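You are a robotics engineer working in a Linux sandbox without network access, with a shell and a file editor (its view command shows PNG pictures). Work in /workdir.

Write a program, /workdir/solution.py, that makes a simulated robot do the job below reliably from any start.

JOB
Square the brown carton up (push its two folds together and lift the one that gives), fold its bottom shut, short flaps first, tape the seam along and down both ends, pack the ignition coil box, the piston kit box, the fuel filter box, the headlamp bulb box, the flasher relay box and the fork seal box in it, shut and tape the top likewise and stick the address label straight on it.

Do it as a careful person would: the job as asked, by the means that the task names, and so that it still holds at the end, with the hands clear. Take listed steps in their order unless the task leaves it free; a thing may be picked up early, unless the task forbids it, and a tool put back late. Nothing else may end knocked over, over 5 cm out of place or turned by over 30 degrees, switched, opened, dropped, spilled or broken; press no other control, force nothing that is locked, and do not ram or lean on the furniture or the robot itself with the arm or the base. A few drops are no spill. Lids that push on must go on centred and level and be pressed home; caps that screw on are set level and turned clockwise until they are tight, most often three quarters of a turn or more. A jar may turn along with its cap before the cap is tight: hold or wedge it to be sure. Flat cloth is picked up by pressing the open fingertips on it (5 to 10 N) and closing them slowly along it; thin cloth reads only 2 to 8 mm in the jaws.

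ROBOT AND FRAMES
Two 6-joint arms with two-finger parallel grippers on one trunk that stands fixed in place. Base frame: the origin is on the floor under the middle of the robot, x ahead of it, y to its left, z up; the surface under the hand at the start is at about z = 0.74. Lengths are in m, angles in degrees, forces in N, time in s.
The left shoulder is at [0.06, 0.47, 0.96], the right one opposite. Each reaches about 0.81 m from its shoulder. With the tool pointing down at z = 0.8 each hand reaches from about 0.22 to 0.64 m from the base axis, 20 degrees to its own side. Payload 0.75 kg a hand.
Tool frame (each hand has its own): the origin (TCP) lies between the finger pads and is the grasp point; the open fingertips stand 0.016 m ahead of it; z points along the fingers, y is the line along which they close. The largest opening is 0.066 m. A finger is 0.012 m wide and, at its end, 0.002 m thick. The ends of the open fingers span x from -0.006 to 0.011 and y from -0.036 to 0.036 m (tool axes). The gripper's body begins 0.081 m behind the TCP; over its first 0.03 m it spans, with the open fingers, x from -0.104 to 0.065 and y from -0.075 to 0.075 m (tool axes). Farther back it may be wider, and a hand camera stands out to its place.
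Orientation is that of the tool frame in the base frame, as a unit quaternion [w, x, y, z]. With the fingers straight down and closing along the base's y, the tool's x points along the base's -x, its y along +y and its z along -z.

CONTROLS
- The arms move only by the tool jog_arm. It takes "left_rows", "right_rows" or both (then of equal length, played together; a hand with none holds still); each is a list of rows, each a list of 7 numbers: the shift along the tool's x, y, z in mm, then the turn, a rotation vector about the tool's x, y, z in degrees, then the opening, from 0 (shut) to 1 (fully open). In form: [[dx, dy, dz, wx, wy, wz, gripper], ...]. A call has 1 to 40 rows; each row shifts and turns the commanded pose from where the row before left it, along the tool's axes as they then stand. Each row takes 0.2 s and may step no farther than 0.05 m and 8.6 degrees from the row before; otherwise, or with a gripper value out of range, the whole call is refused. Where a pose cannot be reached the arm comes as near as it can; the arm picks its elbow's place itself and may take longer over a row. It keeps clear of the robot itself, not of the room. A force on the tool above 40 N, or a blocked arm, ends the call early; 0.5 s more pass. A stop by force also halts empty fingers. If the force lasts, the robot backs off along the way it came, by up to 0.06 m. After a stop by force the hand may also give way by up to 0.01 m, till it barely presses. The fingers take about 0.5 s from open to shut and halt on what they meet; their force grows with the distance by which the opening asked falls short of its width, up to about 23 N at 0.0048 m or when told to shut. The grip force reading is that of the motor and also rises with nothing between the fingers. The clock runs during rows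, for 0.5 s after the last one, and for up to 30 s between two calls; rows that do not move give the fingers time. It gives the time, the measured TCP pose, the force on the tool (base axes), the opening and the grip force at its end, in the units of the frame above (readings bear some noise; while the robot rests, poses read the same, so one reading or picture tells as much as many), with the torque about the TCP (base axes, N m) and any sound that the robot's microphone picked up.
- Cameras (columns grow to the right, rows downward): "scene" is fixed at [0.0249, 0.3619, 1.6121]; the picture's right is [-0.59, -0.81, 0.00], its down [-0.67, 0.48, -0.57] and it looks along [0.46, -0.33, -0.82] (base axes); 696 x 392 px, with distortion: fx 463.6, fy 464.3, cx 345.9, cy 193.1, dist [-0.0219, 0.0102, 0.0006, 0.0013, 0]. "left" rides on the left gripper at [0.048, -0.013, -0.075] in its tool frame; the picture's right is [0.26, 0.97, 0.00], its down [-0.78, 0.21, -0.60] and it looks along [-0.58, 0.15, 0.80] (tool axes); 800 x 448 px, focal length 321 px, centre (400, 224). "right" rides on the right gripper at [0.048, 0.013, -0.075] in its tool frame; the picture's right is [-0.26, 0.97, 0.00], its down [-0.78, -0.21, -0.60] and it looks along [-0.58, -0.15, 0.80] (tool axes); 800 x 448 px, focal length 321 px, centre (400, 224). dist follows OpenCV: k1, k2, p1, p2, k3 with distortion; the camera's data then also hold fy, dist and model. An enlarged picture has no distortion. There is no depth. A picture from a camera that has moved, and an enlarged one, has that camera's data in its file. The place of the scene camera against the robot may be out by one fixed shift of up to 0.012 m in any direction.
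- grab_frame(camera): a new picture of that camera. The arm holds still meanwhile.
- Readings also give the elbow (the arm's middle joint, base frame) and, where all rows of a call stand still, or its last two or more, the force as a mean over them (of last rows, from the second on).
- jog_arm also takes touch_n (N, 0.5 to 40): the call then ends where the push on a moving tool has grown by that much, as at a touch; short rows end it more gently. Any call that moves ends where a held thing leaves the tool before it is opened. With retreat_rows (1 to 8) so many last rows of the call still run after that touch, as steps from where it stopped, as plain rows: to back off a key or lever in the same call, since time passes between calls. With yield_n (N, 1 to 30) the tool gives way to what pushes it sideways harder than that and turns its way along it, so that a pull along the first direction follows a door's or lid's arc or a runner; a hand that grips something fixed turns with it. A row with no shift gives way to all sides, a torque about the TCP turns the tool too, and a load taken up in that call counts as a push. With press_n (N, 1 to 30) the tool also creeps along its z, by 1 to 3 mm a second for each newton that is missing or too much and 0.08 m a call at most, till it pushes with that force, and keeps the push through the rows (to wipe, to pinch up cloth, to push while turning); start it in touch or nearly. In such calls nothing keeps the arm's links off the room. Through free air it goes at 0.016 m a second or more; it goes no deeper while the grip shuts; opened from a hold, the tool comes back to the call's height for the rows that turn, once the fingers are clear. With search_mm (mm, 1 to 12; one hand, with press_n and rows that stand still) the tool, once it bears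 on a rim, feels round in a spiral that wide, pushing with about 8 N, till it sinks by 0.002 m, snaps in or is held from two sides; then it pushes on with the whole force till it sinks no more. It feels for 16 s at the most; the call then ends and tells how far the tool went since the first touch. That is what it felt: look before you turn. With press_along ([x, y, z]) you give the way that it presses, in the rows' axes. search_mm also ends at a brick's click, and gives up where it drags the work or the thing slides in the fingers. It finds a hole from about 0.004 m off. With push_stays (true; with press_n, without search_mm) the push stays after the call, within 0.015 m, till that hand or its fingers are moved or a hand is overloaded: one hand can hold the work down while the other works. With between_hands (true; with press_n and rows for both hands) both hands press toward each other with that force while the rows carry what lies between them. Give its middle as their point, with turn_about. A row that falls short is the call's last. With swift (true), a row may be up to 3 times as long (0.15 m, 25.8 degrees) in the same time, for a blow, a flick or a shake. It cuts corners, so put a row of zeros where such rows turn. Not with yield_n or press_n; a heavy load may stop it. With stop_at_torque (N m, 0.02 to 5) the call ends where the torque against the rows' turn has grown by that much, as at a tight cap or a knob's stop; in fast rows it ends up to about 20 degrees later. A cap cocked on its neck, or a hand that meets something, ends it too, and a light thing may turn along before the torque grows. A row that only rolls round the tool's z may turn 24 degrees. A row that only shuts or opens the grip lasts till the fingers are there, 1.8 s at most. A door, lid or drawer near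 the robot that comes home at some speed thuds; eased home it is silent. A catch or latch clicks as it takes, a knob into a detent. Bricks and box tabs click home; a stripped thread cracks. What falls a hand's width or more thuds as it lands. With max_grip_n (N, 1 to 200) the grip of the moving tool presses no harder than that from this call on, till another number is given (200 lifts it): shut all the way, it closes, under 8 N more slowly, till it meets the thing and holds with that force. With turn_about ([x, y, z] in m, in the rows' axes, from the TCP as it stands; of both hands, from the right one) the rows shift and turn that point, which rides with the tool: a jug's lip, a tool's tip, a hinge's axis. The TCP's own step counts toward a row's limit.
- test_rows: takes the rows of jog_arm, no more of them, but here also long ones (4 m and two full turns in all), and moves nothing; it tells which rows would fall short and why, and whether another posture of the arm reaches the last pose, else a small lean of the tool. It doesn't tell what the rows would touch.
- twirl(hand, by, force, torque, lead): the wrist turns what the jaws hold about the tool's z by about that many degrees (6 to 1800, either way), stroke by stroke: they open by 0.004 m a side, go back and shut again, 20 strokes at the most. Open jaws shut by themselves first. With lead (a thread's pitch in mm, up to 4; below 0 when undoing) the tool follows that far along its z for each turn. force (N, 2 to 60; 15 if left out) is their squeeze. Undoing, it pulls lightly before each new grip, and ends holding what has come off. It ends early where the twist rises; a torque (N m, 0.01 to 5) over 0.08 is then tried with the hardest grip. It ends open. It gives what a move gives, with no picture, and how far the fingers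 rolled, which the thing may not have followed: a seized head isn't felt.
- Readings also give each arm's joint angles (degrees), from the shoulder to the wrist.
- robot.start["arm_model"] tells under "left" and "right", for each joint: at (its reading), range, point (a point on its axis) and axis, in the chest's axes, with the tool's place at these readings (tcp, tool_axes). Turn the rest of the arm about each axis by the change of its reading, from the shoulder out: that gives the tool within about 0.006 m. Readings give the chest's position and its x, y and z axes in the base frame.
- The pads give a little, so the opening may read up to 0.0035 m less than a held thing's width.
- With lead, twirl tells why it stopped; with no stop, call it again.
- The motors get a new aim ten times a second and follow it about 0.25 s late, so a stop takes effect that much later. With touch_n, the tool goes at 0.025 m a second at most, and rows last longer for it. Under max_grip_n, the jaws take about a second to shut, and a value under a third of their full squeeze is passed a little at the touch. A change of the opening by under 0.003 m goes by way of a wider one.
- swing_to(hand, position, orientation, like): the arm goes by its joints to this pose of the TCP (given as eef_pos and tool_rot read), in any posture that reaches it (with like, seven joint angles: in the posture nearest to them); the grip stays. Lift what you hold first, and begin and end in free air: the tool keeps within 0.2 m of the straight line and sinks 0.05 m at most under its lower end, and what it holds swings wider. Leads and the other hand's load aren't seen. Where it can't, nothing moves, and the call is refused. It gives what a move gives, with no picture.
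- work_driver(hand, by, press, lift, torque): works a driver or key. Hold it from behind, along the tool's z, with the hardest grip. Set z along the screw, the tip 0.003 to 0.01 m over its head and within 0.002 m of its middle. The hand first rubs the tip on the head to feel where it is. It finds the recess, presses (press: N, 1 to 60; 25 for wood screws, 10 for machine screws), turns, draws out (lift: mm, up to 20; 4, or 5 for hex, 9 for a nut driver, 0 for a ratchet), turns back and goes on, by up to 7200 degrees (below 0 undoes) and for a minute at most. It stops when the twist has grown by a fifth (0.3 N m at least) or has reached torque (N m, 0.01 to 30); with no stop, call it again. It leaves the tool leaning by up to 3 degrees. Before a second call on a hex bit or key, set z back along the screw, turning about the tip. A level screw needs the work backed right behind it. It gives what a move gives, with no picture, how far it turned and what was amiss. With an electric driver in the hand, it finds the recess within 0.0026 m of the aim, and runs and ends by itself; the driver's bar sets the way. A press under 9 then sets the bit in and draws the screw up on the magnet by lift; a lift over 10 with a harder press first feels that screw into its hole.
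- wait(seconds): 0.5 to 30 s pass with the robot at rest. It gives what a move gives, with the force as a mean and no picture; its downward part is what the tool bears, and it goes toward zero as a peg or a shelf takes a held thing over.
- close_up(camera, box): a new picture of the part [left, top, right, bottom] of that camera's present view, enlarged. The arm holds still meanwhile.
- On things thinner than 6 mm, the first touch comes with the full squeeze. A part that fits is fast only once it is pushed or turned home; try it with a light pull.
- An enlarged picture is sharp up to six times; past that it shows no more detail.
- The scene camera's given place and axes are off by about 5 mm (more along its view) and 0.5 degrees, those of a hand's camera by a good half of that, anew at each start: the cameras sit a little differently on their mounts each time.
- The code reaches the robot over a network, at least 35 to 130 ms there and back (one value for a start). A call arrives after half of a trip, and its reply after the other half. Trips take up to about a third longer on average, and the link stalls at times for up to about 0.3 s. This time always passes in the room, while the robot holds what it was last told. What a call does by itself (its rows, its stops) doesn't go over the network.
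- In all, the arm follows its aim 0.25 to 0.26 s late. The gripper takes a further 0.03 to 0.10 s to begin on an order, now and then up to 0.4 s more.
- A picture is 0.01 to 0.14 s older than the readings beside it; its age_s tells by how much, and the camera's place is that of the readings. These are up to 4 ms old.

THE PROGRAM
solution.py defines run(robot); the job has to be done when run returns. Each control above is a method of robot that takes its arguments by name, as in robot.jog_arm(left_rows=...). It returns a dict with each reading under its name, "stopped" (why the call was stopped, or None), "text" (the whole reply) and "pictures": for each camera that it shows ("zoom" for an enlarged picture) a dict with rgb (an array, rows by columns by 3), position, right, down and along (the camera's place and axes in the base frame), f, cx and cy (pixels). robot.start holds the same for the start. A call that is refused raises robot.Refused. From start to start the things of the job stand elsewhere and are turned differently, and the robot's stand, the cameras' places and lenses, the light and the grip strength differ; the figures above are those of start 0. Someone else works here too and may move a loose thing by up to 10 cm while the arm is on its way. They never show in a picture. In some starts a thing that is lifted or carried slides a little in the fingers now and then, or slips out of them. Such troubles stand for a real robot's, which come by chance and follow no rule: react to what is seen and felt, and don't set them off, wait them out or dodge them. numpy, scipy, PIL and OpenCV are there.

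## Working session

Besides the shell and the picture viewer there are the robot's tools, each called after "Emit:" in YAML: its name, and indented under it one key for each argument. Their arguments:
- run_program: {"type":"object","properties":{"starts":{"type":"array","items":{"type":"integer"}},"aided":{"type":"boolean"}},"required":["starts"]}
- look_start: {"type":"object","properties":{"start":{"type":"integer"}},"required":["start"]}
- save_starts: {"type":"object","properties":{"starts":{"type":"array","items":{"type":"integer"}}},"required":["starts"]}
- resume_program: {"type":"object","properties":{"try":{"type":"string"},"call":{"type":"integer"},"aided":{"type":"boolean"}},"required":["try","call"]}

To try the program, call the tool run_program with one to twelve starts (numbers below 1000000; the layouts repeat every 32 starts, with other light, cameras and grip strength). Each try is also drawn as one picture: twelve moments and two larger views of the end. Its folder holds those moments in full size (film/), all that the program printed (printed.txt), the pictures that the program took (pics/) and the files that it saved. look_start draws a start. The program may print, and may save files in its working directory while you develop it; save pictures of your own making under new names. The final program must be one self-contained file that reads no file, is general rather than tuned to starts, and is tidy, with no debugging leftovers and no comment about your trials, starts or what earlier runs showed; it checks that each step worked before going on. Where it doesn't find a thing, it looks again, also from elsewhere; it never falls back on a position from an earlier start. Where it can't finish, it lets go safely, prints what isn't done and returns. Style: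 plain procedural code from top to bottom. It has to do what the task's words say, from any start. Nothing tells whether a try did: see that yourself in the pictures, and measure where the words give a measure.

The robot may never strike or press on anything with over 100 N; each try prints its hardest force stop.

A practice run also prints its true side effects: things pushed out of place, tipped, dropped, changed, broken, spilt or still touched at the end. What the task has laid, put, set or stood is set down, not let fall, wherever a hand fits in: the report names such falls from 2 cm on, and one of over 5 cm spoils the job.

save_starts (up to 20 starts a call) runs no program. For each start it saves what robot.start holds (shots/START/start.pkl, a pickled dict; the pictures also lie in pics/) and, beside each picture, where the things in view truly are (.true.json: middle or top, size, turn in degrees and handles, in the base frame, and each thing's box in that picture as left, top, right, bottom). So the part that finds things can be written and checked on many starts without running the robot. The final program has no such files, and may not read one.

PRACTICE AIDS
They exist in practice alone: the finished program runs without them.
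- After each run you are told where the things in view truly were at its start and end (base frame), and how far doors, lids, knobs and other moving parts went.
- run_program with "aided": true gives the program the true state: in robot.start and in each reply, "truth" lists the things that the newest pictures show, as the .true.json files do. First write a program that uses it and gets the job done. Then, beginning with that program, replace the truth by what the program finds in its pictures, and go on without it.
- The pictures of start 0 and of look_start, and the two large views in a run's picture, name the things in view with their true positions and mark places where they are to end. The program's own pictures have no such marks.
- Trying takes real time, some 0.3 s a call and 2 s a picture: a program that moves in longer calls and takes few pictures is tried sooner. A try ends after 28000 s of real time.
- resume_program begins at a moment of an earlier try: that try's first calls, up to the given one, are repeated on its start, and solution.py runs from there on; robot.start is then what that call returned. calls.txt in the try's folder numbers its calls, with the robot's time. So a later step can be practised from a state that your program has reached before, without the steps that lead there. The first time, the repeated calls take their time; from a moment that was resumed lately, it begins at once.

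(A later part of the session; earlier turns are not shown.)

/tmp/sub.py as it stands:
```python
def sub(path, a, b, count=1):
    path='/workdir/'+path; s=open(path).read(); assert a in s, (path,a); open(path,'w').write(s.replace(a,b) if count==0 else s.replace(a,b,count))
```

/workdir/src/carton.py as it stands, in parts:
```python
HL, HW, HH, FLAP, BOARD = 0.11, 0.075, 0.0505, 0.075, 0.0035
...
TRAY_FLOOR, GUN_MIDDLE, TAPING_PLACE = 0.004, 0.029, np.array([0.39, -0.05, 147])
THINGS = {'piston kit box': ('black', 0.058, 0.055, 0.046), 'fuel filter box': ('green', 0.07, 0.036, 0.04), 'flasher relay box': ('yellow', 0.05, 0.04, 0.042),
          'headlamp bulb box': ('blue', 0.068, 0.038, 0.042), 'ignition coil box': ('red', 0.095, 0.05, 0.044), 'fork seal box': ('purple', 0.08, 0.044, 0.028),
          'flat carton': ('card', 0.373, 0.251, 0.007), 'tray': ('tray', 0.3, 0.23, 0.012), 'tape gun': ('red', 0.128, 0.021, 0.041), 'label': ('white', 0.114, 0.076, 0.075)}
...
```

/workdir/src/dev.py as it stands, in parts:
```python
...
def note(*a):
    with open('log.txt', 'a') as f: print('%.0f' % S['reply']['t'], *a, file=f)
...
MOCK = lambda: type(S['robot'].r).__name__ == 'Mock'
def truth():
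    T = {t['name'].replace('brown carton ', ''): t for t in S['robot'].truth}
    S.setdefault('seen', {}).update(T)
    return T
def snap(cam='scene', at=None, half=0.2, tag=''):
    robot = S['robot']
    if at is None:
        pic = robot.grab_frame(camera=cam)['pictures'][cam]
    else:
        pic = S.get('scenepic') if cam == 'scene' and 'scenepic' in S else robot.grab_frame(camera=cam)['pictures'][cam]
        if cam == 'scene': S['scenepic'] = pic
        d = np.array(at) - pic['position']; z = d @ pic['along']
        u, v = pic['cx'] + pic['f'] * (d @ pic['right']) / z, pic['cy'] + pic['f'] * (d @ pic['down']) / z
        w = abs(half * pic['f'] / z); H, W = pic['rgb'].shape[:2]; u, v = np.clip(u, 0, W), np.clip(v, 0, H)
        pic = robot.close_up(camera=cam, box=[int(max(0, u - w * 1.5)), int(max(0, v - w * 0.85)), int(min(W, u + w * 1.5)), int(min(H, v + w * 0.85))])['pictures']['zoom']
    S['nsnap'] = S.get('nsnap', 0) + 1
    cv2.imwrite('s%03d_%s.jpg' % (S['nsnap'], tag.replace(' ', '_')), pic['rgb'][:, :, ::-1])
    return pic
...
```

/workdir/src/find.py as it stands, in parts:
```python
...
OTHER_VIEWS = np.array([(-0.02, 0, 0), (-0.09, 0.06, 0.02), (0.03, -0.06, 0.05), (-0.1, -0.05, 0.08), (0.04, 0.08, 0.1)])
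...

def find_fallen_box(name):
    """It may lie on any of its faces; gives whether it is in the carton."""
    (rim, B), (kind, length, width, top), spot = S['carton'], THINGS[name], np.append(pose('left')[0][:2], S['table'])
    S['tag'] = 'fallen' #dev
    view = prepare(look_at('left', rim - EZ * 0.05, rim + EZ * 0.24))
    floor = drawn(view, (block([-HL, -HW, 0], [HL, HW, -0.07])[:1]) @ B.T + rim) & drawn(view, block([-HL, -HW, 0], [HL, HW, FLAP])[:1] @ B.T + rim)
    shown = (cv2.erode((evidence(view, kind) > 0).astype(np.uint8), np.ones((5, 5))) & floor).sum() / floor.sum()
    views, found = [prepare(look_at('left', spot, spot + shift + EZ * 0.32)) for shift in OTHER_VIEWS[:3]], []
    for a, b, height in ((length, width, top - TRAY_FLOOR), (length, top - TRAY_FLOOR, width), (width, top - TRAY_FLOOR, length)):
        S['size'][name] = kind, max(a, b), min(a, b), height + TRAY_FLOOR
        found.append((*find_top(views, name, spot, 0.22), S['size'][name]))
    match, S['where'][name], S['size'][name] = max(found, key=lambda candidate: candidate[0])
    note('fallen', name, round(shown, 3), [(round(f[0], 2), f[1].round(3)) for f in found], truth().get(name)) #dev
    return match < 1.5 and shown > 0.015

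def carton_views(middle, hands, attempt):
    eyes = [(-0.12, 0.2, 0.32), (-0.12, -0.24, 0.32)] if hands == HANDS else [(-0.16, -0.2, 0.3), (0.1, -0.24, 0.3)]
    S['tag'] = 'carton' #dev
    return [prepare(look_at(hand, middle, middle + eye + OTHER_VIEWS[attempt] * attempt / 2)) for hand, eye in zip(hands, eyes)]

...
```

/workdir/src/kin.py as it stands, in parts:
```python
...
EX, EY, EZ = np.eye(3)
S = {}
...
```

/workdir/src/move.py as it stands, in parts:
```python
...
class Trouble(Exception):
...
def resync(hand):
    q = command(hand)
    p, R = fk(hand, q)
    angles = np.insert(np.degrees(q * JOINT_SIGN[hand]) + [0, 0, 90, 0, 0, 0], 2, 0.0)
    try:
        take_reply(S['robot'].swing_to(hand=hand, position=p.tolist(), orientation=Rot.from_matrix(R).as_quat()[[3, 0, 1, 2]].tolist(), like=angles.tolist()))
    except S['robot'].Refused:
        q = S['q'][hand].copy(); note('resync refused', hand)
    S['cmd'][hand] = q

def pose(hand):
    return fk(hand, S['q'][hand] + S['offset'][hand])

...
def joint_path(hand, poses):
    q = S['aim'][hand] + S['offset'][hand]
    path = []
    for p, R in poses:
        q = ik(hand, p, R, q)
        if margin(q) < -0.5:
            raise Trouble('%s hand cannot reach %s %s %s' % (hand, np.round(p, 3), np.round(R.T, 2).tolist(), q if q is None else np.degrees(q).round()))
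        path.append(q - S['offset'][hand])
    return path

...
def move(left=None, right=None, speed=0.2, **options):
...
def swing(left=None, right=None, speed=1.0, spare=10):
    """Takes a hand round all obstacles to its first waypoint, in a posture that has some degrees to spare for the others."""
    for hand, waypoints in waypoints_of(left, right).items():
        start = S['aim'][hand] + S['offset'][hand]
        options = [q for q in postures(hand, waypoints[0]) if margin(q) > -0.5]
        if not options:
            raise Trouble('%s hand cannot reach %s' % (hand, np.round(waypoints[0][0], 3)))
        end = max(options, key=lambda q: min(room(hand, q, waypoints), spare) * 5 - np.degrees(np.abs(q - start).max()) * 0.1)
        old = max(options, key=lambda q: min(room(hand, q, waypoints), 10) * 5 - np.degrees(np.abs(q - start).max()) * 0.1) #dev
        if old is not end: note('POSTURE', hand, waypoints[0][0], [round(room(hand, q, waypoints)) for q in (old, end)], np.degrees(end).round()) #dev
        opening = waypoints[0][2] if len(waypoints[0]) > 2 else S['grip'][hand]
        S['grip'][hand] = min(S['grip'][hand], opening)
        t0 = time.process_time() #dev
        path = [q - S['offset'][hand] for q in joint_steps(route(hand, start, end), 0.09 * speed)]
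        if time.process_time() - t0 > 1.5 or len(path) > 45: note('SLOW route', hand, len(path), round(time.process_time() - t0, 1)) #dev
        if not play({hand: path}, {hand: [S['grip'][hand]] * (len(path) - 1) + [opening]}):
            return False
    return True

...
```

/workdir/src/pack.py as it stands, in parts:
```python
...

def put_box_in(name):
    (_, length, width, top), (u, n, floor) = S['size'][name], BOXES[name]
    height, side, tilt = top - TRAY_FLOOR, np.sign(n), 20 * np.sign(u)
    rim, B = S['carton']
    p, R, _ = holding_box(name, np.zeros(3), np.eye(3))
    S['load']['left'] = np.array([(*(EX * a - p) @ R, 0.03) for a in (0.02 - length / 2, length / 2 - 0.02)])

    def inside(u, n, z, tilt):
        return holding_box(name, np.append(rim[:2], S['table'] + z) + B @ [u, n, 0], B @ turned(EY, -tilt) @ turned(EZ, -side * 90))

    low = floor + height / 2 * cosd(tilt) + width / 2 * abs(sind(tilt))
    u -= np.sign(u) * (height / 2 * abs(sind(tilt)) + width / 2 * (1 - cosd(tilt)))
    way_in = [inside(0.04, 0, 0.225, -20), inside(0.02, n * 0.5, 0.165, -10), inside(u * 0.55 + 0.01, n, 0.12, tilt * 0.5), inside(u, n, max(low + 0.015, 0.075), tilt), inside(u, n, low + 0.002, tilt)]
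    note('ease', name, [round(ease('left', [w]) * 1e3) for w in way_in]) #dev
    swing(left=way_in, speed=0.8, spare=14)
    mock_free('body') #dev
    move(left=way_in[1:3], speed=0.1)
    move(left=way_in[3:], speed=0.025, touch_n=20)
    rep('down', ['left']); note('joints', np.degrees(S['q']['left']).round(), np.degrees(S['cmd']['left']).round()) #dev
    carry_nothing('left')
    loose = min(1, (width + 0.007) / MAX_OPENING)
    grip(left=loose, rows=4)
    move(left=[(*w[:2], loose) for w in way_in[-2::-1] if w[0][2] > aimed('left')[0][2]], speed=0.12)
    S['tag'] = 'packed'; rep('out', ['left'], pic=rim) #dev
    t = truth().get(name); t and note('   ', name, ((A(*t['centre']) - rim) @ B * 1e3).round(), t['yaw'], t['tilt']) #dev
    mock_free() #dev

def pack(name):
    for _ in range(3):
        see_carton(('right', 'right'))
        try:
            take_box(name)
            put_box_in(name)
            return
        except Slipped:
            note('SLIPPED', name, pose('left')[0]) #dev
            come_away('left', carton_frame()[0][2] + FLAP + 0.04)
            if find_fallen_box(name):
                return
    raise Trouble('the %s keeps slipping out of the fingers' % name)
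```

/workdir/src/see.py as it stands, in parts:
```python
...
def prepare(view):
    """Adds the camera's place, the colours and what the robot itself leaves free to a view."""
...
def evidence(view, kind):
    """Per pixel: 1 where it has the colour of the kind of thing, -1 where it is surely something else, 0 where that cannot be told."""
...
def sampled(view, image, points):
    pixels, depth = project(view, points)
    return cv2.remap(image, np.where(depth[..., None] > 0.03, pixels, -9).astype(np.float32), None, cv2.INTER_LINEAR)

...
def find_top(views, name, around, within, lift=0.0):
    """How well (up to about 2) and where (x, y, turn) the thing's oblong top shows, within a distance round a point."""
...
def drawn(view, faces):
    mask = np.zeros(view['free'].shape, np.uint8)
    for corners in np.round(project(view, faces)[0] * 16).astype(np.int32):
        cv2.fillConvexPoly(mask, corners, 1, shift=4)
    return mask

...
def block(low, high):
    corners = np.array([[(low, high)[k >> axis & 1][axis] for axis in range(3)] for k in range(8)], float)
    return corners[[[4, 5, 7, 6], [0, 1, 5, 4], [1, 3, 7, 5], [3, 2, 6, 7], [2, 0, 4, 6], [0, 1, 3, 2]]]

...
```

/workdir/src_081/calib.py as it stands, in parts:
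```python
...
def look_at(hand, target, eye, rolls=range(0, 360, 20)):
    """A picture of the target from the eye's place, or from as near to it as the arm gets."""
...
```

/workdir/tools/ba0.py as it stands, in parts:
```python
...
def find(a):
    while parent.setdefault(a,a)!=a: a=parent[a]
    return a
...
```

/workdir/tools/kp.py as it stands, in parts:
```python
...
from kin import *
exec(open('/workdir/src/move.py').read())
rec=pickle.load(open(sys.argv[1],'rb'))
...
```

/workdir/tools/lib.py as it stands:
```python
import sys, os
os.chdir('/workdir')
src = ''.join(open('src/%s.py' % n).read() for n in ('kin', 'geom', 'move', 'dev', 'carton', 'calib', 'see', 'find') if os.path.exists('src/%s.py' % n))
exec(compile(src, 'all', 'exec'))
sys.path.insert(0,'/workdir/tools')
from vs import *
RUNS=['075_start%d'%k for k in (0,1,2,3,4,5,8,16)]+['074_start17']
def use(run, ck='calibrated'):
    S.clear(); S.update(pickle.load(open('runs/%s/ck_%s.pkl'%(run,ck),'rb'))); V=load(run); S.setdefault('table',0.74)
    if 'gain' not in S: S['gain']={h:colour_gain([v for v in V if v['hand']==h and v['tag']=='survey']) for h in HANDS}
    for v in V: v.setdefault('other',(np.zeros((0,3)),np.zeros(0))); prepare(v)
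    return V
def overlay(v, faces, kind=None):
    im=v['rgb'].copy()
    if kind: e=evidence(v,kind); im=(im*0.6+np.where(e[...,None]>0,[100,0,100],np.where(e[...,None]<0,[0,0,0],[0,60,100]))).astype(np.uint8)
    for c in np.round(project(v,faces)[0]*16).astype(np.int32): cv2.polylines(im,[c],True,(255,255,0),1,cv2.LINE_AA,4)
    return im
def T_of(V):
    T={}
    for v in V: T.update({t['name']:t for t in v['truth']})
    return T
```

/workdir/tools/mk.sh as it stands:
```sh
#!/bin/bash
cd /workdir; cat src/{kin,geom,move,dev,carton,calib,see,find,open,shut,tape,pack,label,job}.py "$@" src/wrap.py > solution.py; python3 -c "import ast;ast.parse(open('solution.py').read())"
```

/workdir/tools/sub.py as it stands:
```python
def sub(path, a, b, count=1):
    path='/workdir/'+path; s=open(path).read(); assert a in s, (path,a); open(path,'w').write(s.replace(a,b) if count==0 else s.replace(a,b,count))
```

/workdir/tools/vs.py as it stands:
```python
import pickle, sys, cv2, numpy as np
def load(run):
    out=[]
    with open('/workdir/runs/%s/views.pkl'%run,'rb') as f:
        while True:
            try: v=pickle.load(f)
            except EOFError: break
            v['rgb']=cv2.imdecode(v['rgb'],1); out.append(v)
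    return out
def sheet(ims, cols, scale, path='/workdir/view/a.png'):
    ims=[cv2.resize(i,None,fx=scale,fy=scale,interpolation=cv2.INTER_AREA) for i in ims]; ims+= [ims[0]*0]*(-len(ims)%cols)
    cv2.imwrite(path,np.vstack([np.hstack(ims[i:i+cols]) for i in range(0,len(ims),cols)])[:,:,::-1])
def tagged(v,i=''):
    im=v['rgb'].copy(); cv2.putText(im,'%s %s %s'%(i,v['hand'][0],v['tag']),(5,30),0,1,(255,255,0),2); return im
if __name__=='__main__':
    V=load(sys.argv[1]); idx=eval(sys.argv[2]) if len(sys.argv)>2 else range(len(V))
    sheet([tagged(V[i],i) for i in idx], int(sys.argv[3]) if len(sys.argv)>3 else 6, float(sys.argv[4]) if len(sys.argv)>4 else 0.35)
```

View /workdir/view/a.png

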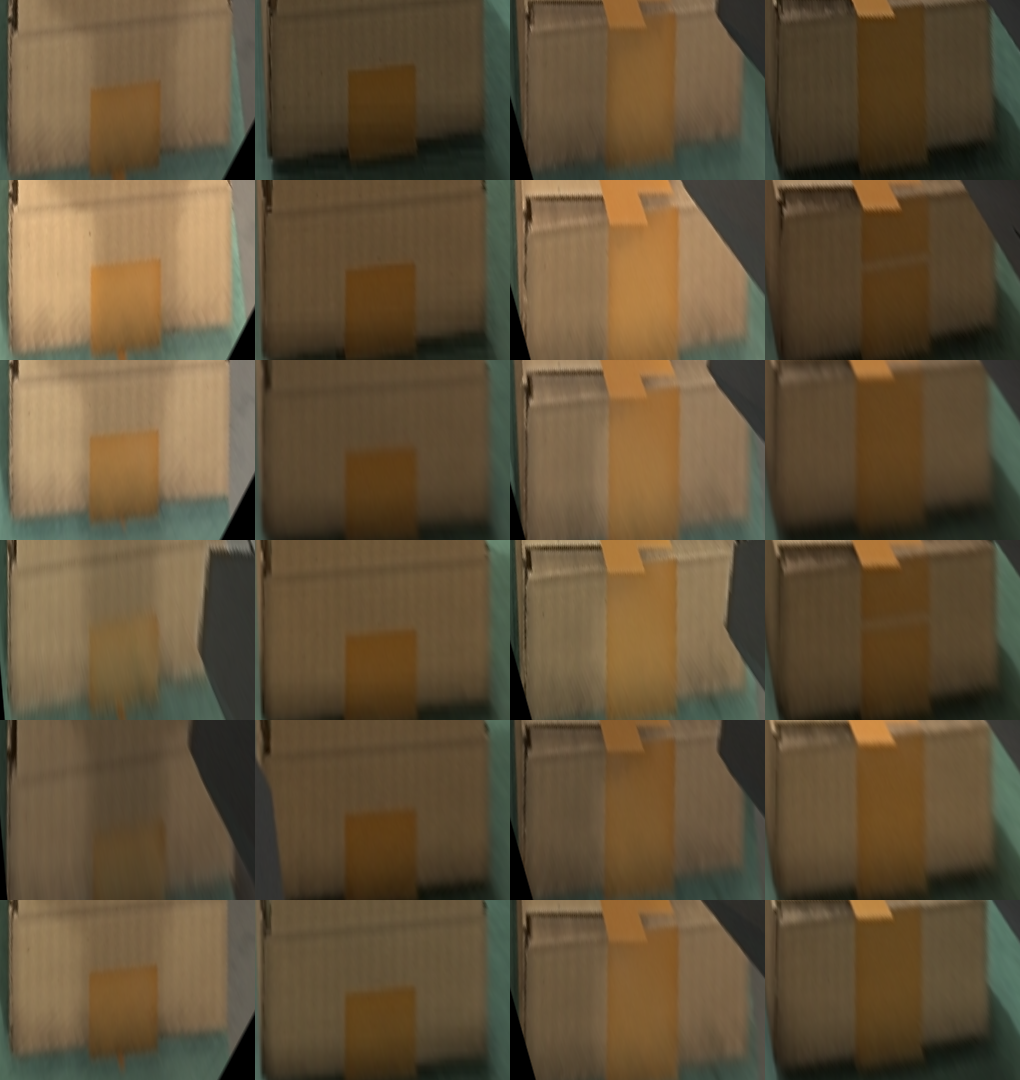

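```bash
cd /workdir; cat > tools/tops.py <<'E'
exec(open('tools/lib.py').read())
ims=[]
for run in sys.argv[1:]:
    V=use(run,'stick_the_label_on_straight'); rim,B=S['carton']; v=[v for v in V if v['tag']=='label'][-2]
    u,n=np.meshgrid(np.linspace(-0.13,0.13,420),np.linspace(0.095,-0.095,306))
    ims.append(sampled(v,v['rgb'],rim+np.stack([u,n,0*u+BOARD],-1)@B.T))
sheet(ims,3,1)
E
python3 tools/tops.py 085_start{21,45,42,33,36,38}
```

```text
(no output)
```

View /workdir/view/a.png

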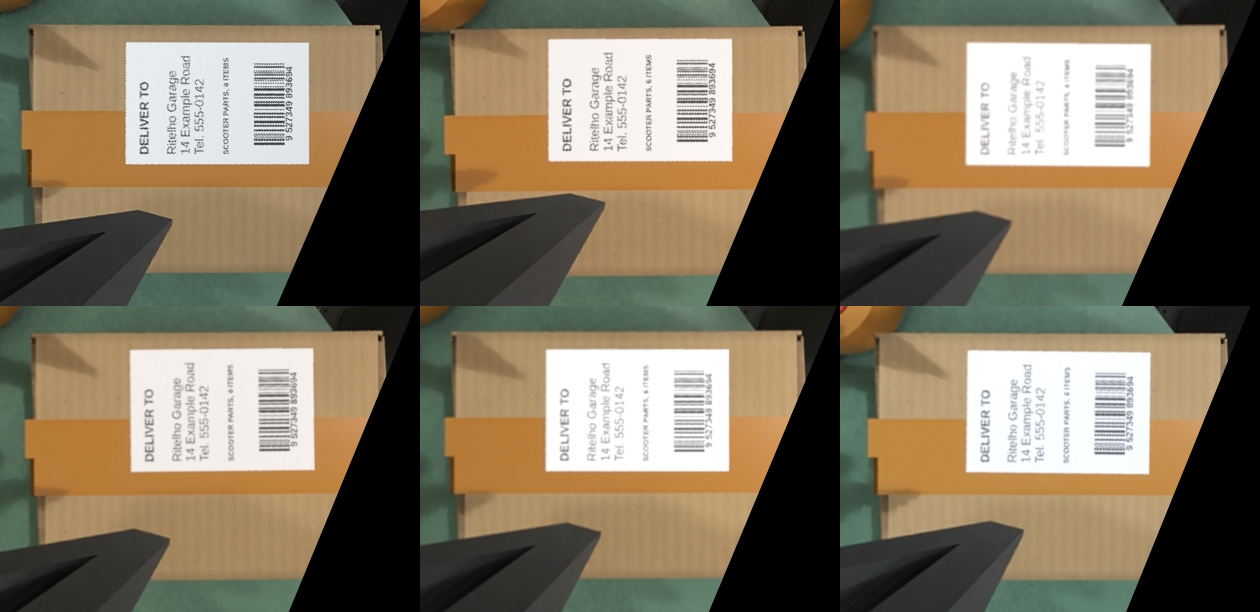

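```bash
cd /workdir; cat > /tmp/p.py <<'E'
exec(open('tools/sub.py').read())
sub('src/move.py', "        q = S['q'][hand].copy(); note('resync refused', hand)\n", "        q = S['q'][hand].copy()\n        note('resync refused', hand) #dev\n")
sub('src/move.py', """            raise Trouble('%s hand cannot reach %s %s %s' % (hand, np.round(p, 3), np.round(R.T, 2).tolist(), q if q is None else np.degrees(q).round()))
""", """            note('UNREACHED', np.round(R.T, 2).tolist(), q if q is None else np.degrees(q).round()) #dev
            raise Trouble('the %s hand cannot reach %s' % (hand, np.round(p, 3)))
""")
sub('src/move.py', "raise Trouble('%s hand cannot reach %s' % (hand, np.round(waypoints", "raise Trouble('the %s hand cannot reach %s' % (hand, np.round(waypoints")
E
python3 /tmp/p.py
cat > tools/final.sh <<'E'
#!/bin/bash
cd /workdir; cat src/{head,kin,geom,move,carton,calib,see,find,open,shut,tape,pack,label,job}.py | grep -v '#dev$' > /tmp/final_raw.py; python3 tools/tidy.py /tmp/final_raw.py ${1:-solution.py}
E
chmod +x tools/final.sh; python3 -c "import pyflakes" ; python3 -c "import black"; python3 -c "import autopep8"; cat tools/mock.py | head -70
```

```text
"""Kinematics-only stand-in for the robot: catches crashes and unreachable poses in experiment scripts."""
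import sys, os, runpy, json, pickle, io, contextlib
sys.path.insert(0,'/workdir/src')
from kin import *
exec(open('/workdir/src/geom.py').read())
S['load']={h:np.zeros((0,4)) for h in HANDS}
class Mock:
    class Refused(Exception): pass
    def __init__(s, start=0):
        s.start=pickle.load(open(f'/workdir/shots/{start}/start.pkl','rb'))
        s.truth=json.load(open(f'/workdir/shots/{start}/pics/000_scene.true.json'))['things']+[dict(name='red tape gun',centre=[0.425,-0.278,0.769],yaw=3.0,tilt=0,handles=[[0.333,-0.301,0.769]])]
        s.start['truth']=s.truth; s.t=0; s.n=0; s.g={h:1 for h in HANDS}
        s.T={h:(np.array(s.start[h+'_eef_pos']),quat_mat(s.start[h+'_tool_rot'])) for h in HANDS}; s.q={h:read_joints(h,s.start) for h in HANDS}
    def rep(s):
        r=dict(stopped=None,text='',t=s.t,truth=s.truth,pictures={})
        for h in HANDS:
            q=ik(h,*s.T[h],s.q[h]); s.q[h]=s.q[h] if q is None else q
            r[h+'_eef_pos']=list(s.T[h][0]); r[h+'_tool_rot']=Rot.from_matrix(s.T[h][1]).as_quat()[[3,0,1,2]].tolist()
            r[h+'_joint angles']=np.insert(np.degrees(s.q[h]*JOINT_SIGN[h])+[0,0,90,0,0,0],2,0).tolist()
            r[h+'_force']=[0,0,0]; r[h+'_wrist_torque']=[0,0,0]; r[h+'_grip_width']=max(0.02,s.g[h]*0.066); r[h+'_grasp_force']=0
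        return r
    def jog_arm(s,left_rows=None,right_rows=None,**k):
        s.n+=1; worst={}
        for i in range(len(left_rows or right_rows)):
          for h,rows in zip(HANDS,(left_rows,right_rows)):
            if rows:
                r=rows[i]
                assert np.linalg.norm(r[:3])<=50 and np.linalg.norm(r[3:6])<=8.6 and 0<=r[6]<=1 and len(rows)<=40
                p,R=s.T[h]; s.T[h]=(p+R@np.array(r[:3])/1000,R@rotvec(np.radians(r[3:6]))); s.g[h]=r[6]
                q=ik(h,*s.T[h],s.q[h]); 
                if q is None: worst[h+' reach']=-1; continue
                worst[h+' jump']=min(worst.get(h+' jump',99),35-np.degrees(np.abs(q-s.q[h]).max())); s.q[h]=q
          B={h:spheres(h,s.q[h],s.g[h]*0.066) for h in HANDS}
          v={'hands':1e3*(np.linalg.norm(B['left'][0][:,None]-B['right'][0][None],axis=2)-B['left'][1][:,None]-B['right'][1][None]).min()-8,
             'elbow':1e3*(chain('right',s.q['right'])[2][2][1]+0.53)}
          for h in HANDS:
              c,r=B[h]; body=np.ones(len(r),bool); body[[0,1,4,5]]=False
              v[h+' table']=1e3*(c[body,2]-r[body]-0.742).min(); v[h+' body']=1e3*(np.hypot(np.maximum(c[:,0]-0.2,0),np.maximum(c[:,2]-0.81,0))-r-0.008).min(); v[h+' stretch']=1e3*(0.596-np.linalg.norm(chain(h,s.q[h])[2][3]-SHOULDER[h])); v[h+' limit']=margin(s.q[h])-1; v[h+' q5']=abs(np.degrees(s.q[h][4]))-8
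          for name,(c0,R0,half) in getattr(s,'obst',{}).items():
              for h in HANDS:
                  c,r=B[h]; body=np.ones(len(r),bool); body[[0,1,4,5]]=False
                  v[h+' '+name]=1e3*(np.linalg.norm(np.maximum(np.abs((c[body]-c0)@R0)-half,0),axis=1)-r[body]).min()
          for k_,x in v.items(): worst[k_]=min(worst.get(k_,1e9),x)
        bad={k_:round(float(x)) for k_,x in worst.items() if x<0}
        if bad:
            import traceback
            fr=[f for f in traceback.extract_stack() if 'solution' in f.filename and f.name not in ('send','play','move','swing','grip','settle','call','roll','press_long_flap')]
            print('WARN call',s.n,bad,'|',fr[-1].name,fr[-1].line[:70],file=sys.stderr)
        s.t+=0.6+0.2*len(left_rows or right_rows); return s.rep()
    def swing_to(s,hand,position,orientation,like=None):
        s.T[hand]=(np.array(position),quat_mat(orientation))
        if like: s.q[hand]=read_joints(hand,{hand+'_joint angles':like})
        return s.rep()
    def wait(s,seconds): s.t+=seconds; return s.rep()
    def grab_frame(s,camera): return dict(pictures={camera:pickle.load(open('/workdir/shots/0/start.pkl','rb'))['pictures'][camera]},truth=s.truth)
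    def close_up(s,camera,box): return dict(pictures={'zoom':s.grab_frame(camera)['pictures'][camera]},truth=s.truth)
if __name__=='__main__':
    os.makedirs('/tmp/mock',exist_ok=True); os.chdir('/tmp/mock')
    m=Mock(int(sys.argv[1]) if len(sys.argv)>1 else 0); buf=io.StringIO()
    try:
        with contextlib.redirect_stdout(buf): runpy.run_path('/workdir/solution.py')['run'](m)
        print('mock ok, t=%.0f'%m.t)
    except Exception:
        import traceback; e=sys.exc_info(); print('Error',repr(e[1])[:200],[(f.name,f.line[:70]) for f in traceback.extract_tb(e[2]) if 'solution' in f.filename and f.name not in ('send','play','move','swing','grip','settle','route','run')][-2:])Traceback (most recent call last):
  File "<string>", line 1, in <module>
    import pyflakes
ModuleNotFoundError: No module named 'pyflakes'
Traceback (most recent call last):
  File "<string>", line 1, in <module>
    import black
ModuleNotFoundError: No module named 'black'
Traceback (most recent call last):
  File "<string>", line 1, in <module>
    import autopep8
ModuleNotFoundError: No module named 'autopep8'
```

```bash
cd /workdir; grep -h "fallen" runs/0[78]*/log.txt | cut -c1-220; cat > /tmp/p.py <<'E'
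exec(open('tools/sub.py').read())
s=open('src/find.py').read()
a=s.index('def find_fallen_box'); b=s.index('def carton_views')
new='''def is_in_carton(name):
    """Whether the box's colour shows on the carton's floor, from above or from a little aside."""
    rim, B = S['carton']
    floor, mouth = (block([-HL, -HW, 0], [HL, HW, z])[:1] @ B.T + rim for z in (-0.07, FLAP))
    S['tag'] = 'inside' #dev
    for shift in OTHER_VIEWS[:3]:
        view = prepare(look_at('left', rim - EZ * 0.05, rim + EZ * 0.24 + shift / 2))
        within = drawn(view, floor) & drawn(view, mouth)
        shown = cv2.erode((evidence(view, THINGS[name][0]) > 0).astype(np.uint8), np.ones((5, 5))) & within
        note('inside', name, round(shown.sum() / within.sum(), 3), within.sum()) #dev
        if MOCK(): return True #dev
        if shown.sum() > 0.015 * within.sum():
            return True
    return False

def find_fallen_box(name):
    """Looks round the left hand for a box that may lie on any of its faces; gives whether it is there."""
    (kind, length, width, top), spot = THINGS[name], np.append(pose('left')[0][:2], S['table'])
    S['tag'] = 'fallen' #dev
    views, found = [prepare(look_at('left', spot, spot + shift + EZ * 0.32)) for shift in OTHER_VIEWS[:3]], []
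    for a, b, height in ((length, width, top - TRAY_FLOOR), (length, top - TRAY_FLOOR, width), (width, top - TRAY_FLOOR, length)):
        S['size'][name] = kind, max(a, b), min(a, b), height + TRAY_FLOOR
        found.append((*find_top(views, name, spot, 0.22), S['size'][name]))
    match, S['where'][name], S['size'][name] = max(found, key=lambda candidate: candidate[0])
    note('fallen', name, [(round(f[0], 2), f[1].round(3)) for f in found], truth().get(name)) #dev
    return match > 1.5

'''
open('src/find.py','w').write(s[:a]+new+s[b:])
sub('src/pack.py', """            put_box_in(name)
            return
        except Slipped:
""", """            put_box_in(name)
            if is_in_carton(name):
                return
        except Slipped:
""")
sub('src/pack.py', """            if find_fallen_box(name):
                return
    raise Trouble('the %s keeps slipping out of the fingers' % name)""", """        if not find_fallen_box(name) and is_in_carton(name):
            return
    raise Trouble('the %s does not get into the carton' % name)""")
sub('src/dev.py', "def snap(cam='scene', at=None, half=0.2, tag=''):\n", "LIGHT = True\ndef snap(cam='scene', at=None, half=0.2, tag=''):\n    if LIGHT and not S.get('heavy'): return\n")
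E
python3 /tmp/p.py; tools/mk.sh; for s in 3 13; do tools/m.sh $s | grep -v 'q5\|test line\|body.: 0\|fold_\|hold_again\|put_box_in '; done; grep -n "gun_in_hand" src/tape.py | cut -c1-120
```

```text
809 fallen headlamp bulb box 0.0 [(2.31, array([ 0.478,  0.175, 74.   ])), (2.31, array([ 0.478,  0.175, 74.   ])), (0.97, array([  0.475,   0.184, 150.   ]))] {'name': 'headlamp bulb box', 'centre': [0.475, 0.177, 0.767
958 fallen fork seal box 0.057 [(0.62, array([ 0.361,  0.036, 32.   ])), (0.79, array([ 0.361,  0.04 , 36.   ])), (0.58, array([ 0.34 ,  0.041, 44.   ]))] {'name': 'fork seal box', 'centre': [0.356, 0.04, 0.797], 'size':
868 fallen ignition coil box 0.0 [(2.49, array([ 0.533,  0.281, 78.   ])), (1.86, array([ 0.532,  0.281, 74.   ])), (1.04, array([ 0.529,  0.282, 76.   ]))] {'name': 'ignition coil box', 'centre': [0.537, 0.278, 0.764], 
968 fallen fork seal box 0.0 [(2.18, array([ 0.423,  0.247, 38.   ])), (1.19, array([ 0.421,  0.246, 50.   ])), (0.72, array([0.24 , 0.289, 0.   ]))] {'name': 'fork seal box', 'centre': [0.427, 0.245, 0.756], 'size': [0.
WARN call 380 {'left jump': -2} | tape_seam move(left=[shifted(across, EZ * 0.02), shifted(aside, EZ * 0.02), shif
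mock ok, t=1202
WARN call 1 {'right stretch': -3} | park swing(**{hand: (np.array([0.27, 0.36 * np.sign(SHOULDER[hand][1]), 1.0
WARN call 379 {'left jump': -2} | tape_seam move(left=[shifted(across, EZ * 0.02), shifted(aside, EZ * 0.02), shif
mock ok, t=1182
30:    gun_in_hand(); note('jaws', round(agrees, 2), x, S['inhand']) #dev
55:                gun_in_hand(); rep('drooped ' + S['inhand']) #dev
108:    rim, B = S['carton']; snap(at=rim + B @ [stages[-1][0] * 0.5, 0, 0.06], half=0.17); r, G = gun_in_hand(False); q
```

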